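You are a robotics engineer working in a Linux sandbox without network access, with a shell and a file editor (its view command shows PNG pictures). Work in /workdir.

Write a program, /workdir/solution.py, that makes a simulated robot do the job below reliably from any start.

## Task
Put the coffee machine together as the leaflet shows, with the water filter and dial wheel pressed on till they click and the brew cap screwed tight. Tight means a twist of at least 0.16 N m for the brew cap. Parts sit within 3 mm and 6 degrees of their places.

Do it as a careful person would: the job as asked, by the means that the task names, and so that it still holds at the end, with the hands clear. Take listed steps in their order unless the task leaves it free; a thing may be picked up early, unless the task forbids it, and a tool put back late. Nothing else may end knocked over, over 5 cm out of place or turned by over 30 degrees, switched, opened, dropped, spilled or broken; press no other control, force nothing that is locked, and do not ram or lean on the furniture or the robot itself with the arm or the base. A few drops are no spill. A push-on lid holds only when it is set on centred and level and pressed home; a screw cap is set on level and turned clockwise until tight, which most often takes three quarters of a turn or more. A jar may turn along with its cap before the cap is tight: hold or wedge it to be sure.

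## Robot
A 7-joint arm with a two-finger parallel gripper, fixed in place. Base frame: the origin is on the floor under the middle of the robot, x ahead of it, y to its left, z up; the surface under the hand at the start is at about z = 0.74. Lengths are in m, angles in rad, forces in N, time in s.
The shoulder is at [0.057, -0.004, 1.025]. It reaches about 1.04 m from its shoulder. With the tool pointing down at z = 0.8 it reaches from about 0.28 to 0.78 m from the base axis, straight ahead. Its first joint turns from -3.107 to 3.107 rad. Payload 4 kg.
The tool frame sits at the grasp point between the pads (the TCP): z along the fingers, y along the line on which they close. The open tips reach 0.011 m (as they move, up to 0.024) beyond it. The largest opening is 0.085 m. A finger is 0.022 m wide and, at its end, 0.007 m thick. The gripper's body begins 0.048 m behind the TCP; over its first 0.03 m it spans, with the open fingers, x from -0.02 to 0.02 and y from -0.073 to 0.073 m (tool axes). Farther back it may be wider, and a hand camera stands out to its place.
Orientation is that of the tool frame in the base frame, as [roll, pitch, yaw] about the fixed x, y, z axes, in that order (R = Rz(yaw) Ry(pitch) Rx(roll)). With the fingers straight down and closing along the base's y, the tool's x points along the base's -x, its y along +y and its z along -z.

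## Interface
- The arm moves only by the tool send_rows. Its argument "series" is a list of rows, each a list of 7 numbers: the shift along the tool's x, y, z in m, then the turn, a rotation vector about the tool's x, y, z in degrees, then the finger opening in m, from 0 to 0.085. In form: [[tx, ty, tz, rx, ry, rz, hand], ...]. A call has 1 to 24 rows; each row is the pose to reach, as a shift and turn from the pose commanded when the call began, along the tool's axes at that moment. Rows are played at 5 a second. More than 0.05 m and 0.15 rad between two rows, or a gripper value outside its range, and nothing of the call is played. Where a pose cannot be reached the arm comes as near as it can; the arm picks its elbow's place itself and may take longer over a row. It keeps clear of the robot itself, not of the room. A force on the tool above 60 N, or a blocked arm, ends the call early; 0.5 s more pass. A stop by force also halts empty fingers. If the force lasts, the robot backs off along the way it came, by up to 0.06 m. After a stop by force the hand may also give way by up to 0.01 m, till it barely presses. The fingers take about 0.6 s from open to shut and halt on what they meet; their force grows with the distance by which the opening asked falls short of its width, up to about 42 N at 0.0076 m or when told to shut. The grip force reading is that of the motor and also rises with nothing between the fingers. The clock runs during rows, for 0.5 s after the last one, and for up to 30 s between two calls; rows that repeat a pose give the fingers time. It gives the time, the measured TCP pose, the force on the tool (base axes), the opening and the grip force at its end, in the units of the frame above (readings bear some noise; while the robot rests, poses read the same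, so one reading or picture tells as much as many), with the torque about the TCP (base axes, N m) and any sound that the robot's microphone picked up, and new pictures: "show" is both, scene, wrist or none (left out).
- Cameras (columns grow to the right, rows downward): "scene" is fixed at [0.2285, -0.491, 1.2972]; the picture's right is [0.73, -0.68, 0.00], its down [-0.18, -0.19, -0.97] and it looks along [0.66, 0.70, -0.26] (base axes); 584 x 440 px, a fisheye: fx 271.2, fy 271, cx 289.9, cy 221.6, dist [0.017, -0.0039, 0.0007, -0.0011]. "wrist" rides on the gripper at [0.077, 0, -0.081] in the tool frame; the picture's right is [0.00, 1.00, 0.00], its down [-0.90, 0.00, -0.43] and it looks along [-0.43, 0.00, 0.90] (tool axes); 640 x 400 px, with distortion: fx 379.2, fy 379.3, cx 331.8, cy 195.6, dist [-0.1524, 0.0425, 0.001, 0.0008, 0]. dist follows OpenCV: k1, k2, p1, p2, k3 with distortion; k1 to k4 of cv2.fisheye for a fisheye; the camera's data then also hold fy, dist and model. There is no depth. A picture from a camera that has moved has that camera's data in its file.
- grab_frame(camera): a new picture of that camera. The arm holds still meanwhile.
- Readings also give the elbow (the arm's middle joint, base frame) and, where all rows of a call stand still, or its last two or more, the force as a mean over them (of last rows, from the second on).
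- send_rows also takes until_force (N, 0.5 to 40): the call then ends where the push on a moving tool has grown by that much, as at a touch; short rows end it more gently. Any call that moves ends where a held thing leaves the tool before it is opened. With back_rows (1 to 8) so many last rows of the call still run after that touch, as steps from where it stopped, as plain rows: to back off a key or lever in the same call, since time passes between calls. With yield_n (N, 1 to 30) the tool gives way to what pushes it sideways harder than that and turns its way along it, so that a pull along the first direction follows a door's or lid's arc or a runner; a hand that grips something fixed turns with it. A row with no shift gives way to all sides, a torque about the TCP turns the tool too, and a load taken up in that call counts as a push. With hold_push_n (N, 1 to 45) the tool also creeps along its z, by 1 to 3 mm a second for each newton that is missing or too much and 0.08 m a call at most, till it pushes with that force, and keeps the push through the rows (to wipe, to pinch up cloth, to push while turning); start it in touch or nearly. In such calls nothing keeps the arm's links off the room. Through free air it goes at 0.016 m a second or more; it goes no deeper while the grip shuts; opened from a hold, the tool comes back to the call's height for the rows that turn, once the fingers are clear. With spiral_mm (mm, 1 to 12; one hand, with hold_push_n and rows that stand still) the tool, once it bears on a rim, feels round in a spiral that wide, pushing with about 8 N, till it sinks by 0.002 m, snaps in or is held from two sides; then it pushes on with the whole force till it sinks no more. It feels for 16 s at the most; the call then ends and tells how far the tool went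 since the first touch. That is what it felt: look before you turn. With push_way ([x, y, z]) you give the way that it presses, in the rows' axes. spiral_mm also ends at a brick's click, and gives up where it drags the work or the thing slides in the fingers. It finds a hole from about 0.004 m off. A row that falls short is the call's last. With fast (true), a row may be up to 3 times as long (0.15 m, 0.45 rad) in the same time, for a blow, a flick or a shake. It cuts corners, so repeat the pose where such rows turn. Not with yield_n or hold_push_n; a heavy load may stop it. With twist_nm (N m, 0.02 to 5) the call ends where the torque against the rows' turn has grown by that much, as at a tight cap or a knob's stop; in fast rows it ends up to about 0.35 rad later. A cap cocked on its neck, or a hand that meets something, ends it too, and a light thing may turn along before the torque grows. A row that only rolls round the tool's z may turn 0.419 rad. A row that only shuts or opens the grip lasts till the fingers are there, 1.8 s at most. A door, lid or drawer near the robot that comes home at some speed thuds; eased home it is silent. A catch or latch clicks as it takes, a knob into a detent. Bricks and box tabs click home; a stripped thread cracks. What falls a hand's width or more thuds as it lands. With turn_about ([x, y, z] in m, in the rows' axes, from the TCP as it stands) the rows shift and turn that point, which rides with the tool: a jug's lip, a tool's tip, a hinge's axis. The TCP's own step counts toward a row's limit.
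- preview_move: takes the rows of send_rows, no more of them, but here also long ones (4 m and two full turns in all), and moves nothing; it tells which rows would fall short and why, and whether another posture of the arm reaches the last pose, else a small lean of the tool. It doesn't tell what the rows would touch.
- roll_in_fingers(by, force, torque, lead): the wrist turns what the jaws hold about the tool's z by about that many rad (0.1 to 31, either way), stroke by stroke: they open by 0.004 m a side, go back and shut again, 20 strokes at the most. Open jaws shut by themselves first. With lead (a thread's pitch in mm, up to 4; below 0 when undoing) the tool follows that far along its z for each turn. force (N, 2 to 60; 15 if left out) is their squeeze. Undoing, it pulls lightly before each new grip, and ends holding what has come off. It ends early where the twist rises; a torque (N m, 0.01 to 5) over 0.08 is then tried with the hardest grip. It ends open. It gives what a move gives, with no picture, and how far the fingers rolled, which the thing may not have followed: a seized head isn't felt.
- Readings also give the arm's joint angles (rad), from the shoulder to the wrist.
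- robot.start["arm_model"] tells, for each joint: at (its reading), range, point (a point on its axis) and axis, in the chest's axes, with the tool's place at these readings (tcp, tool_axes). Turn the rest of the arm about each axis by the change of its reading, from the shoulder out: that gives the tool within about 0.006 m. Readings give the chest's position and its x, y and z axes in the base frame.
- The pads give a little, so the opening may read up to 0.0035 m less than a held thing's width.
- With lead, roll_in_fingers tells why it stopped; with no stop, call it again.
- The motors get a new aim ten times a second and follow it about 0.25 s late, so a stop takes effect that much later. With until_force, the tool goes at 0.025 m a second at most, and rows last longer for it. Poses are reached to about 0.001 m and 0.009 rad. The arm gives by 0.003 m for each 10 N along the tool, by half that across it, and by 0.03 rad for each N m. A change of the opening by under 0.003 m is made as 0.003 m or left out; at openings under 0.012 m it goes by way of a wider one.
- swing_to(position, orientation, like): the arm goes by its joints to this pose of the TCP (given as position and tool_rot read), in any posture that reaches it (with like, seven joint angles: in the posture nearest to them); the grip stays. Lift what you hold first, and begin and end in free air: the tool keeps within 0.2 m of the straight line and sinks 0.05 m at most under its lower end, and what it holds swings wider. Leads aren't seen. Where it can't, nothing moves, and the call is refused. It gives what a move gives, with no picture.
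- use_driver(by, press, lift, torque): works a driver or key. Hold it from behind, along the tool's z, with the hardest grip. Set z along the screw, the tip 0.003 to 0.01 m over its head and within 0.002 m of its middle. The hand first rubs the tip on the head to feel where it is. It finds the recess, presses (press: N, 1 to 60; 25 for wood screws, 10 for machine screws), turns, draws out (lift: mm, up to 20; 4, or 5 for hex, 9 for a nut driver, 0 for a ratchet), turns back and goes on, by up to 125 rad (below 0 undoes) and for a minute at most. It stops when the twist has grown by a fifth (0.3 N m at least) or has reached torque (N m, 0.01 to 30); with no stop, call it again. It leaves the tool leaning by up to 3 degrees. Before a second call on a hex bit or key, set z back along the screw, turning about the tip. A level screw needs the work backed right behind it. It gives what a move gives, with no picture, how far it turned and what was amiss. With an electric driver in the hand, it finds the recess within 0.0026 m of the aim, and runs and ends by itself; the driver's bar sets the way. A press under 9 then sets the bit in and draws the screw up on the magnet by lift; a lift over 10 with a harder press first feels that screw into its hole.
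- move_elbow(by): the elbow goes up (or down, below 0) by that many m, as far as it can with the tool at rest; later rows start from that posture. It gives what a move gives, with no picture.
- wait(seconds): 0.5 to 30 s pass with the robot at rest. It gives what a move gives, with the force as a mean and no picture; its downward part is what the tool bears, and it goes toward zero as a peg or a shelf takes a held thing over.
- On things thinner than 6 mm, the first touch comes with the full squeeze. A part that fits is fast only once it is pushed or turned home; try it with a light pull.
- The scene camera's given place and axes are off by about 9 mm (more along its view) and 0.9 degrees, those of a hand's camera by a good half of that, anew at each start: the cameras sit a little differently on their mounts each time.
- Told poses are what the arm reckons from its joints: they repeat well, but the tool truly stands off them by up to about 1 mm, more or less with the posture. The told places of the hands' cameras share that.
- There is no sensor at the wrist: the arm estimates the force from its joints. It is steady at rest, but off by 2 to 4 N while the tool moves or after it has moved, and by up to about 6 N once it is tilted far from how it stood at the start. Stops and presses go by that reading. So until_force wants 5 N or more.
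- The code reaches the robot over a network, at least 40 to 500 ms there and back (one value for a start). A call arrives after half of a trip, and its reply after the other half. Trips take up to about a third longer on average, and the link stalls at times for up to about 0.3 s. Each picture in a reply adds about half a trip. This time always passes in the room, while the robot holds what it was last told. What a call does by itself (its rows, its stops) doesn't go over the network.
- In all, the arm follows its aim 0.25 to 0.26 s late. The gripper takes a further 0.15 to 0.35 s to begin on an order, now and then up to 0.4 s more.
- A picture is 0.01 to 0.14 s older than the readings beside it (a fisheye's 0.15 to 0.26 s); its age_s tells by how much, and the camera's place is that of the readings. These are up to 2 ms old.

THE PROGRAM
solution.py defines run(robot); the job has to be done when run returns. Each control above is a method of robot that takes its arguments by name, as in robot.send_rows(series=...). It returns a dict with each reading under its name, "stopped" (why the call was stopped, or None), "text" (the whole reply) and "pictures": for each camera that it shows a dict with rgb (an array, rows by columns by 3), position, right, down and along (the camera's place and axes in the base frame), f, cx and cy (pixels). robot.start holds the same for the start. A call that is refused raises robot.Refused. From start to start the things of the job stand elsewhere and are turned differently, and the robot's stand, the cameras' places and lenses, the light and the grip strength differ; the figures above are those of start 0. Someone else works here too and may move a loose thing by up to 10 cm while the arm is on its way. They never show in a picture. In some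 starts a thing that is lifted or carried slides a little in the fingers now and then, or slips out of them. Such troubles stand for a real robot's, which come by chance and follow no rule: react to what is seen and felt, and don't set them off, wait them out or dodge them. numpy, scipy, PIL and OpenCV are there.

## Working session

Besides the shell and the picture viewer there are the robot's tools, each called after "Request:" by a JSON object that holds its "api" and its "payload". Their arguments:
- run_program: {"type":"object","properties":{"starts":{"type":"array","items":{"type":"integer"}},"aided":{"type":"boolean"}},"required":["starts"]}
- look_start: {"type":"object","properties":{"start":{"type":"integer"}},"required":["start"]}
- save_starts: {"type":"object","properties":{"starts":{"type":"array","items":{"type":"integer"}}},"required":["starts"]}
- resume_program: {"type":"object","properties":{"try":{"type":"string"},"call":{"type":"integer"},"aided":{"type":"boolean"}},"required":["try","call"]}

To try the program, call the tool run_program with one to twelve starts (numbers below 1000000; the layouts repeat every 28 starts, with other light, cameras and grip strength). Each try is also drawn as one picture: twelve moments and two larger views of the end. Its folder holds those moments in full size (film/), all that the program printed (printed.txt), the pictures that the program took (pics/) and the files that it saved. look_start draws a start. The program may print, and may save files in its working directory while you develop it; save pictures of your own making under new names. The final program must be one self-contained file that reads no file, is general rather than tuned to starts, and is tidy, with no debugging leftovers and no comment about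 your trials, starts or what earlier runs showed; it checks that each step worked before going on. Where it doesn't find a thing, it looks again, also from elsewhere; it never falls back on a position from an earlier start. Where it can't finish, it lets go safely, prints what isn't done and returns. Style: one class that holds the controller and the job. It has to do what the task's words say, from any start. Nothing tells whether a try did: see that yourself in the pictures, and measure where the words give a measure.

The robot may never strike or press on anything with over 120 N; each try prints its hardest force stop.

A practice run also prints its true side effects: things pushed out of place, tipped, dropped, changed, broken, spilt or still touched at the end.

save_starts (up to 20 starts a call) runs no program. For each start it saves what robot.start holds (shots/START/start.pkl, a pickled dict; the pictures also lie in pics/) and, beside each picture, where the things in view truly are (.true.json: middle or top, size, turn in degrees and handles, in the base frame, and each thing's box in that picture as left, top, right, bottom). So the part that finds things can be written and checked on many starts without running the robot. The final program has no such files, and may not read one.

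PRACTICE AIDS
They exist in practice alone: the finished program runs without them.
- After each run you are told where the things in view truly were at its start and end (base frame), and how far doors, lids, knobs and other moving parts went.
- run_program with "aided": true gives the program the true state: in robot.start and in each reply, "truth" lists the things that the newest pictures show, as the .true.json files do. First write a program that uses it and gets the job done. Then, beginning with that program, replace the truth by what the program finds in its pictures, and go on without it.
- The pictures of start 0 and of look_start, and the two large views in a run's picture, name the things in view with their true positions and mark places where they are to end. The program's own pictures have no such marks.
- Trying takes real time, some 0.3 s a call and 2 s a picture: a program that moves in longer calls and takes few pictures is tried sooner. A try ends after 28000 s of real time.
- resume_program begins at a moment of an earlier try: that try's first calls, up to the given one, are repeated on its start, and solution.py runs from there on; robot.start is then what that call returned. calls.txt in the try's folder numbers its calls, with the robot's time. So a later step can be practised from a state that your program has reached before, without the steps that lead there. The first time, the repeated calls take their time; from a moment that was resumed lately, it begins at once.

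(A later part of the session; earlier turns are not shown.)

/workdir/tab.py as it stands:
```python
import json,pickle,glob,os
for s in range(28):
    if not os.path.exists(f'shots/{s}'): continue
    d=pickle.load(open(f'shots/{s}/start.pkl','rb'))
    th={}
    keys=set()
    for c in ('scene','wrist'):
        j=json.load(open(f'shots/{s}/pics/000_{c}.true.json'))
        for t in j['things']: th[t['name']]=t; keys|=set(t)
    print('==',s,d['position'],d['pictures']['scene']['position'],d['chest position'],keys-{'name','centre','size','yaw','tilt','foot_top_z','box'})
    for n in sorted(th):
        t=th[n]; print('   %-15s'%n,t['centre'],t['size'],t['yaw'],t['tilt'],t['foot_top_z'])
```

View /workdir/m_wrist0.png

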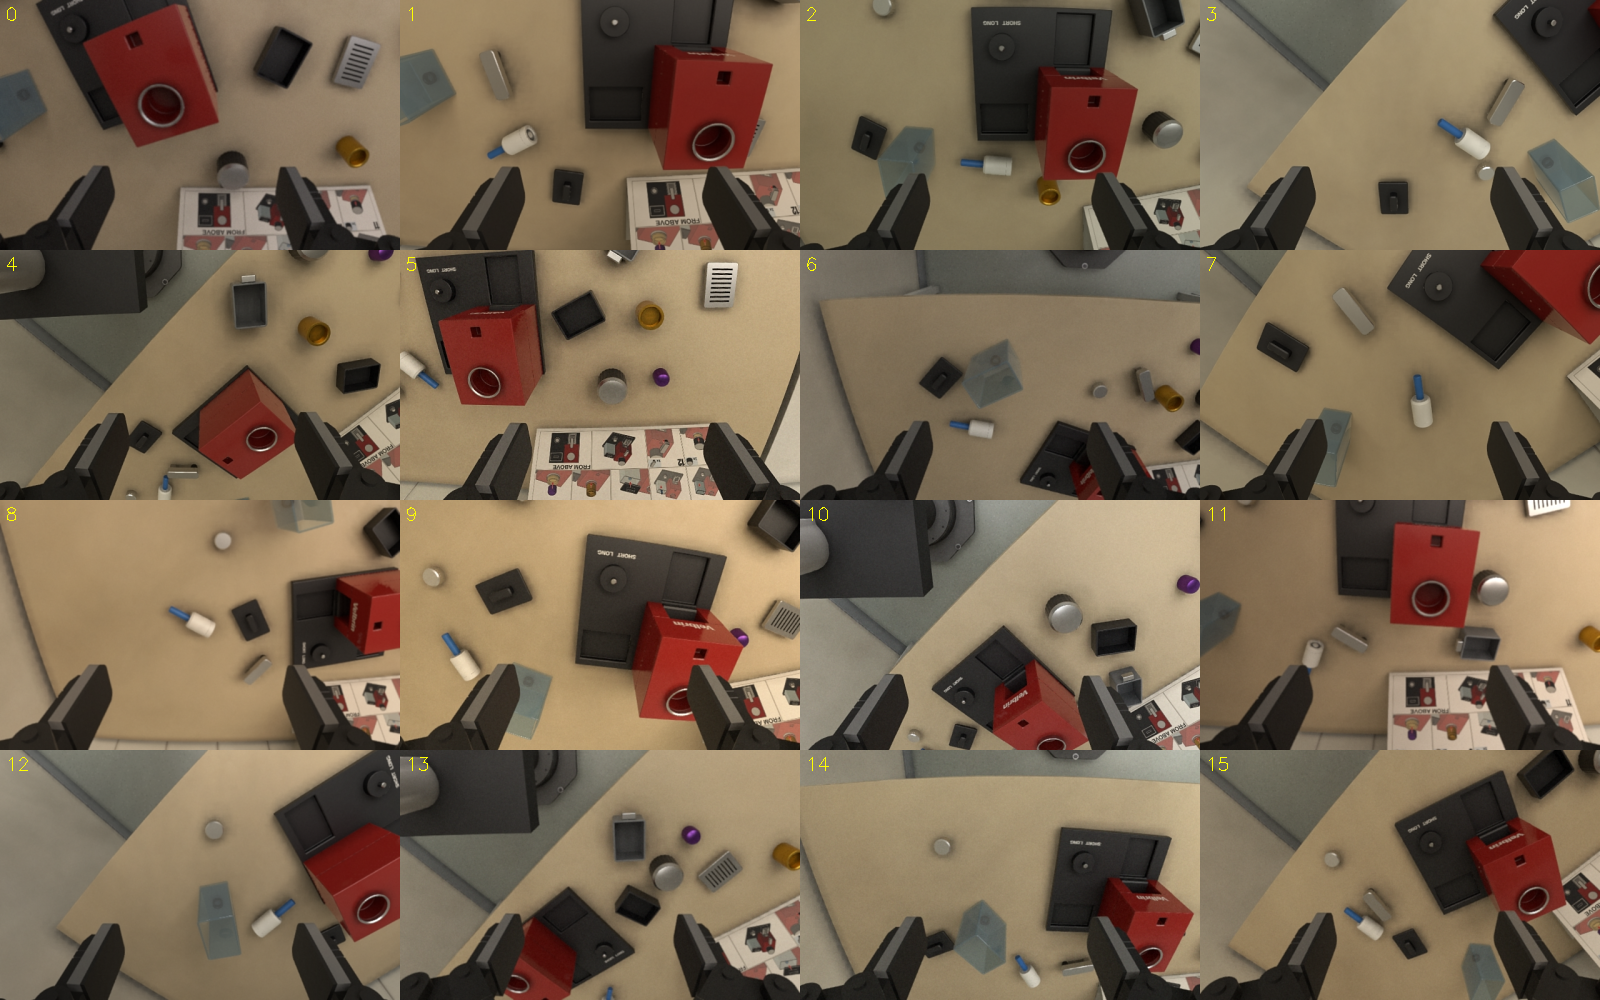

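View /workdir/m_scene0.png

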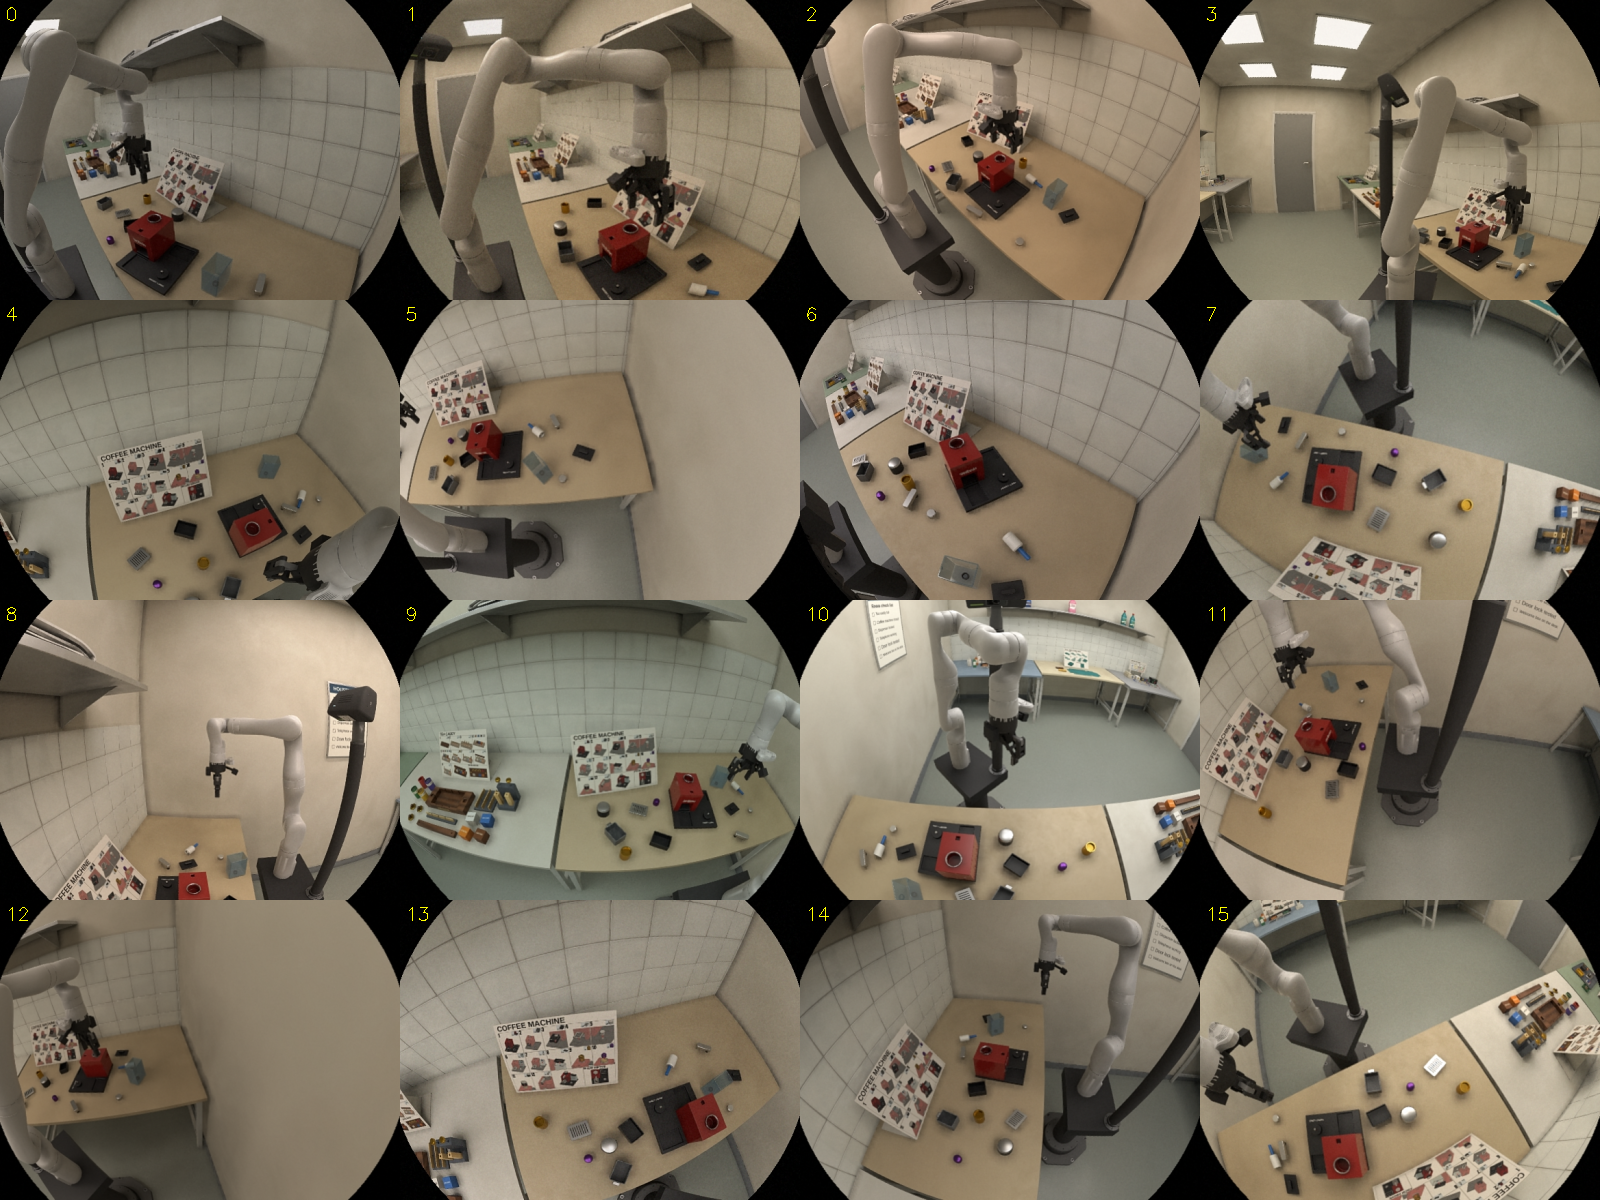

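```bash
cd /workdir; cat > solution.py <<'E'
import numpy as np, os, sys
from scipy.spatial.transform import Rotation as Rot
CAM=np.array([0.077,0,-0.081])
def run(robot):
    print(os.getcwd(), __file__, sys.version, os.listdir('.'), os.path.exists('/workdir/tab.py'))
    print([a for a in dir(robot) if not a.startswith('_')])
    st=robot.start
    def pose(r): return np.array(r['position']),Rot.from_euler('xyz',r['tool_rot']).as_matrix()
    cur=[st]
    def move(p,R,w=0.085,show=None):
        p0,R0=pose(cur[0])
        d=R0.T@(p-p0); rv=Rot.from_matrix(R0.T@R).as_rotvec()
        n=int(max(1,np.ceil(np.linalg.norm(d)/0.04),np.ceil(np.linalg.norm(rv)/0.12)))
        rows=[[*(d*k/n),*np.degrees(rv*k/n),w] for k in range(1,n+1)]
        rows=[[float(x) for x in r] for r in rows]
        kw={'show':show} if show else {}
        cur[0]=robot.send_rows(series=rows,**kw)
        print(cur[0]['text'])
    def look(target,along,dist):
        along=np.array(along,float);along/=np.linalg.norm(along)
        y=np.array([0,1.,0]); y-=along*(y@along); y/=np.linalg.norm(y)
        down=np.cross(along,y)
        C=np.column_stack([y,down,along]); Ct=np.column_stack([[0,1,0],[-.9026,0,-.4305],[-.4305,0,.9026]])
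        R=C@Ct.T
        p=np.array(target)-along*dist-R@CAM
        move(p,R,show='wrist')
    c=np.array([0.81,0.222,0.873]); n=np.array([0.81,0,-0.59]); up=np.array([0.59,0,0.81])
    look(c+up*0.03,n,0.40)
    for v in (0.10,0.0,-0.09):
        for u in (0.14,0.0,-0.14):
            look(c+up*(v+.0)+[0,u,0],n,0.19)
E
```

```text
(no output)
```

Request:
{"api": "run_program", "payload": {"starts": [0], "aided": true}}

```text
start 0: the program ran to its end; ended at 21 s after 10 calls; force stops 0; side effects: none; picture: runs/004_start0/film.png
truly, at the start (base frame, m): coffee machine middle [0.426, -0.056, 0.811], turned -71.0 degrees; capsule bin middle [0.395, 0.453, 0.762], turned 109.0 degrees; drip cup middle [0.442, 0.184, 0.756], turned -113.0 degrees; drip grid middle [0.448, 0.316, 0.747], turned 79.0 degrees; water tank middle [0.503, -0.27, 0.797], turned 11.0 degrees; tank lid middle [0.47, -0.477, 0.752], turned 119.0 degrees; brew chamber middle [0.612, 0.344, 0.764], turned -76.0 degrees; coffee capsule middle [0.315, 0.149, 0.755], turned 47.0 degrees; coffee spout middle [0.587, -0.385, 0.756], turned 112.0 degrees; water filter middle [0.315, -0.28, 0.758], turned -76.0 degrees; brew cap middle [0.653, 0.116, 0.766], turned 59.0 degrees; dial wheel middle [0.495, -0.387, 0.749], turned 15.0 degrees; leaflet middle [0.81, 0.222, 0.873], turned -91.0 degrees
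truly, at the end (base frame, m): coffee machine middle [0.426, -0.056, 0.811], turned -71.0 degrees; capsule bin middle [0.395, 0.453, 0.762], turned 109.0 degrees; drip cup middle [0.442, 0.184, 0.756], turned -113.0 degrees; drip grid middle [0.448, 0.316, 0.747], turned 79.0 degrees; water tank middle [0.503, -0.27, 0.797], turned 11.0 degrees; tank lid middle [0.47, -0.477, 0.752], turned 119.0 degrees; brew chamber middle [0.612, 0.344, 0.764], turned -76.0 degrees; coffee capsule middle [0.315, 0.149, 0.755], turned 47.0 degrees; coffee spout middle [0.587, -0.385, 0.756], turned 112.0 degrees; water filter middle [0.315, -0.28, 0.758], turned -76.0 degrees; brew cap middle [0.653, 0.116, 0.766], turned 59.0 degrees; dial wheel middle [0.495, -0.387, 0.749], turned 15.0 degrees; leaflet middle [0.81, 0.222, 0.873], turned -91.0 degrees
t: [-3.136, 0.498, 3.14]
force: [-0.5, -0.1, -1.4]
moment: [-0.17, 0.0, -0.19]
width: 0.0852
grasp_force: 0.0
joint angles: [0.372, 1.082, -0.775, 0.674, 1.054, 1.22, 2.241]
elbow: [0.407, 0.127, 1.226]
joints allow a turn about the tool's z of: [5.585, -0.873]
chest position: [0.0001, -0.0002, 1.0247]
chest axes: [[1.0, 0.0001, 0.0], [-0.0001, 1.0, 0.0001], [0.0, -0.0001, 1.0]]
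t: 12.1
position: [0.7623, 0.2232, 0.9496]
tool_rot: [3.138, 0.496, 3.138]
force: [0.2, -0.5, -0.8]
moment: [-0.06, 0.03, -0.14]
width: 0.0852
grasp_force: 0.0
joint angles: [0.038, 0.934, -0.831, 1.075, 1.038, 1.037, 2.236]
elbow: [0.3949, 0.005, 1.279]
joints allow a turn about the tool's z of: [6.283, -0.873]
chest position: [0.0001, -0.0001, 1.0247]
chest axes: [[1.0, 0.0, 0.0], [0.0, 1.0, 0.0], [0.0, 0.0, 1.0]]
t: 13.7
position: [0.7626, 0.0816, 0.9494]
tool_rot: [3.138, 0.496, 3.14]
force: [0.0, 0.5, 0.3]
moment: [-0.1, 0.08, -0.1]
width: 0.0852
grasp_force: 0.1
joint angles: [-0.276, 0.876, -0.895, 1.248, 1.007, 0.922, 2.393]
elbow: [0.3658, -0.0949, 1.2981]
joints allow a turn about the tool's z of: [6.283, -0.698]
chest position: [0.0001, -0.0001, 1.0247]
chest axes: [[1.0, -0.0001, 0.0], [0.0001, 1.0, 0.0], [0.0, 0.0, 1.0]]
t: 16.7
position: [0.7096, 0.3615, 0.8793]
tool_rot: [-3.138, 0.499, -3.133]
force: [-1.7, 0.1, -2.3]
moment: [-0.07, -0.23, -0.35]
width: 0.0852
grasp_force: 0.1
joint angles: [0.321, 1.031, -0.742, 1.072, 1.143, 1.025, 1.946]
elbow: [0.4029, 0.107, 1.2452]
joints allow a turn about the tool's z of: [6.109, -1.047]
chest position: [0.0001, -0.0001, 1.0247]
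chest axes: [[1.0, 0.0, 0.0], [0.0, 1.0, 0.0], [0.0, 0.0, 1.0]]
t: 18.9
position: [0.7082, 0.2228, 0.8757]
tool_rot: [-3.141, 0.494, -3.14]
force: [-0.3, 1.0, -1.8]
moment: [-0.24, -0.13, -0.27]
width: 0.0852
grasp_force: 0.0
joint angles: [0.024, 0.904, -0.757, 1.398, 1.169, 0.84, 1.955]
elbow: [0.388, 0.0011, 1.288]
joints allow a turn about the tool's z of: [6.283, -1.047]
chest position: [0.0001, -0.0001, 1.0247]
chest axes: [[1.0, 0.0, 0.0], [0.0, 1.0, 0.0], [0.0, 0.0, 1.0]]
t: 20.6
position: [0.7094, 0.0809, 0.8773]
tool_rot: [3.141, 0.494, 3.135]
force: [0.2, -1.9, 0.3]
moment: [0.12, 0.13, -0.04]
width: 0.0852
grasp_force: 0.0
joint angles: [-0.288, 0.845, -0.792, 1.553, 1.161, 0.703, 2.119]
elbow: [0.357, -0.095, 1.3078]
joints allow a turn about the tool's z of: [6.283, -1.047]
chest position: [0.0001, -0.0001, 1.0247]
chest axes: [[1.0, -0.0001, 0.0], [0.0001, 1.0, 0.0], [0.0, 0.0, 1.0]]
```

```bash
cd /workdir; ls -R runs/004_start0; head -20 runs/004_start0/printed.txt; cat runs/004_start0/calls.txt | cut -c1-200; cat > mm.py <<'E'
import sys,cv2,numpy as np
# usage: mm.py out cols scale rot files...
out,cols,sc,rot=sys.argv[1],int(sys.argv[2]),float(sys.argv[3]),int(sys.argv[4])
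T=[]
for f in sys.argv[5:]:
    im=cv2.imread(f)
    if rot: im=im[::-1,::-1].copy()
    im=cv2.resize(im,None,fx=sc,fy=sc,interpolation=cv2.INTER_CUBIC if sc>1 else cv2.INTER_AREA)
    if T and im.shape!=T[0].shape: im=cv2.resize(im,T[0].shape[1::-1])
    cv2.putText(im,f.split('/')[-1][:-4],(5,15),0,0.45,(0,255,255)); T.append(im)
T+=[np.zeros_like(T[0])]*(-len(T)%cols)
cv2.imwrite(out,np.vstack([np.hstack(T[i*cols:i*cols+cols]) for i in range(len(T)//cols)]))
E
python3 mm.py a.png 1 2.2 1 runs/004_start0/pics/001_wrist.png
```

```text
runs/004_start0:
calls.txt
film
film.png
pics
printed.txt
solution.py

runs/004_start0/film:
00_0s.png
01_0s.png
02_6s.png
03_6s.png
04_6s.png
05_12s.png
06_12s.png
07_19s.png
08_19s.png
09_19s.png
10_21s.png
11_21s.png

runs/004_start0/pics:
000_scene.json
000_scene.png
000_wrist.json
000_wrist.png
001_wrist.json
001_wrist.png
002_wrist.json
002_wrist.png
003_wrist.json
003_wrist.png
005_wrist.json
005_wrist.png
006_wrist.json
006_wrist.png
007_wrist.json
007_wrist.png
009_wrist.json
009_wrist.png
010_wrist.json
010_wrist.png
011_wrist.json
011_wrist.png
013_wrist.json
013_wrist.png
/workdir/runs/004_start0 solution.py 3.13.15 (main, Aug  5 2026, 12:25:43) [GCC 15.3.0] ['.link', 'solution.py', 'printed.txt', 'pics'] True
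['Refused', 'start']
t: 1.8
position: [0.6111, 0.2224, 1.0975]
tool_rot: [-3.138, 0.49, -3.14]
force: [-1.4, 0.4, -1.0]
moment: [-0.12, -0.2, -0.19]
width: 0.0852
grasp_force: 0.1
joint angles: [-0.07, 0.539, -0.993, 1.326, 0.848, 1.208, 2.173]
elbow: [0.2709, -0.023, 1.3891]
joints allow a turn about the tool's z of: [5.76, -1.047]
chest position: [0.0001, -0.0001, 1.0247]
chest axes: [[1.0, 0.0, 0.0], [0.0, 1.0, 0.0], [0.0, 0.0, 1.0]]
t: 4.4
position: [0.7932, 0.3428, 1.0416]
tool_rot: [3.136, 0.504, -3.141]
force: [-1.4, -0.4, 0.7]
moment: [-0.07, -0.18, -0.22]
width: 0.0852
1 1.8 s send_rows
2 4.4 s send_rows
3 6.1 s send_rows
4 7.6 s send_rows
5 9.9 s send_rows
6 12.1 s send_rows
7 13.7 s send_rows
8 16.7 s send_rows
9 18.9 s send_rows
10 20.6 s send_rows
```

View /workdir/a.png

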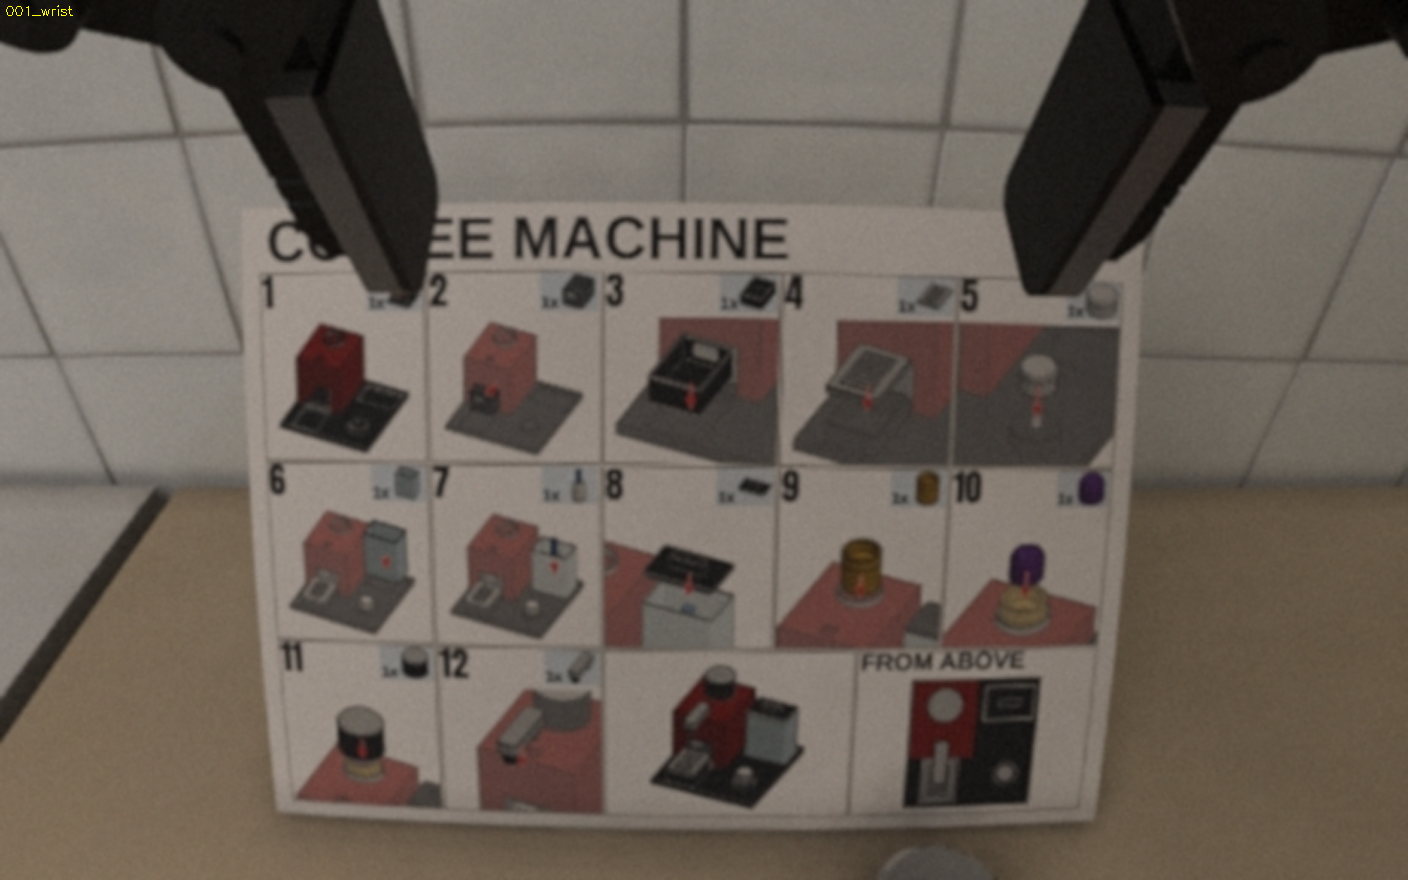

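```bash
cd /workdir; P=runs/004_start0/pics; cat > br.py <<'E'
import sys,cv2,numpy as np
f=sys.argv[1]; g=float(sys.argv[2]) if len(sys.argv)>2 else 0.7
im=cv2.imread(f).astype(float)/255; im/=np.percentile(im,99.5); cv2.imwrite(f,(np.clip(im,0,1)**g*255).astype(np.uint8))
E
python3 mm.py a.png 2 1.4 1 $P/002_wrist.png $P/003_wrist.png $P/005_wrist.png $P/006_wrist.png; python3 mm.py b.png 2 1.4 1 $P/007_wrist.png $P/009_wrist.png $P/010_wrist.png $P/011_wrist.png $P/013_wrist.png; python3 br.py a.png; python3 br.py b.png
```

```text
(no output)
```

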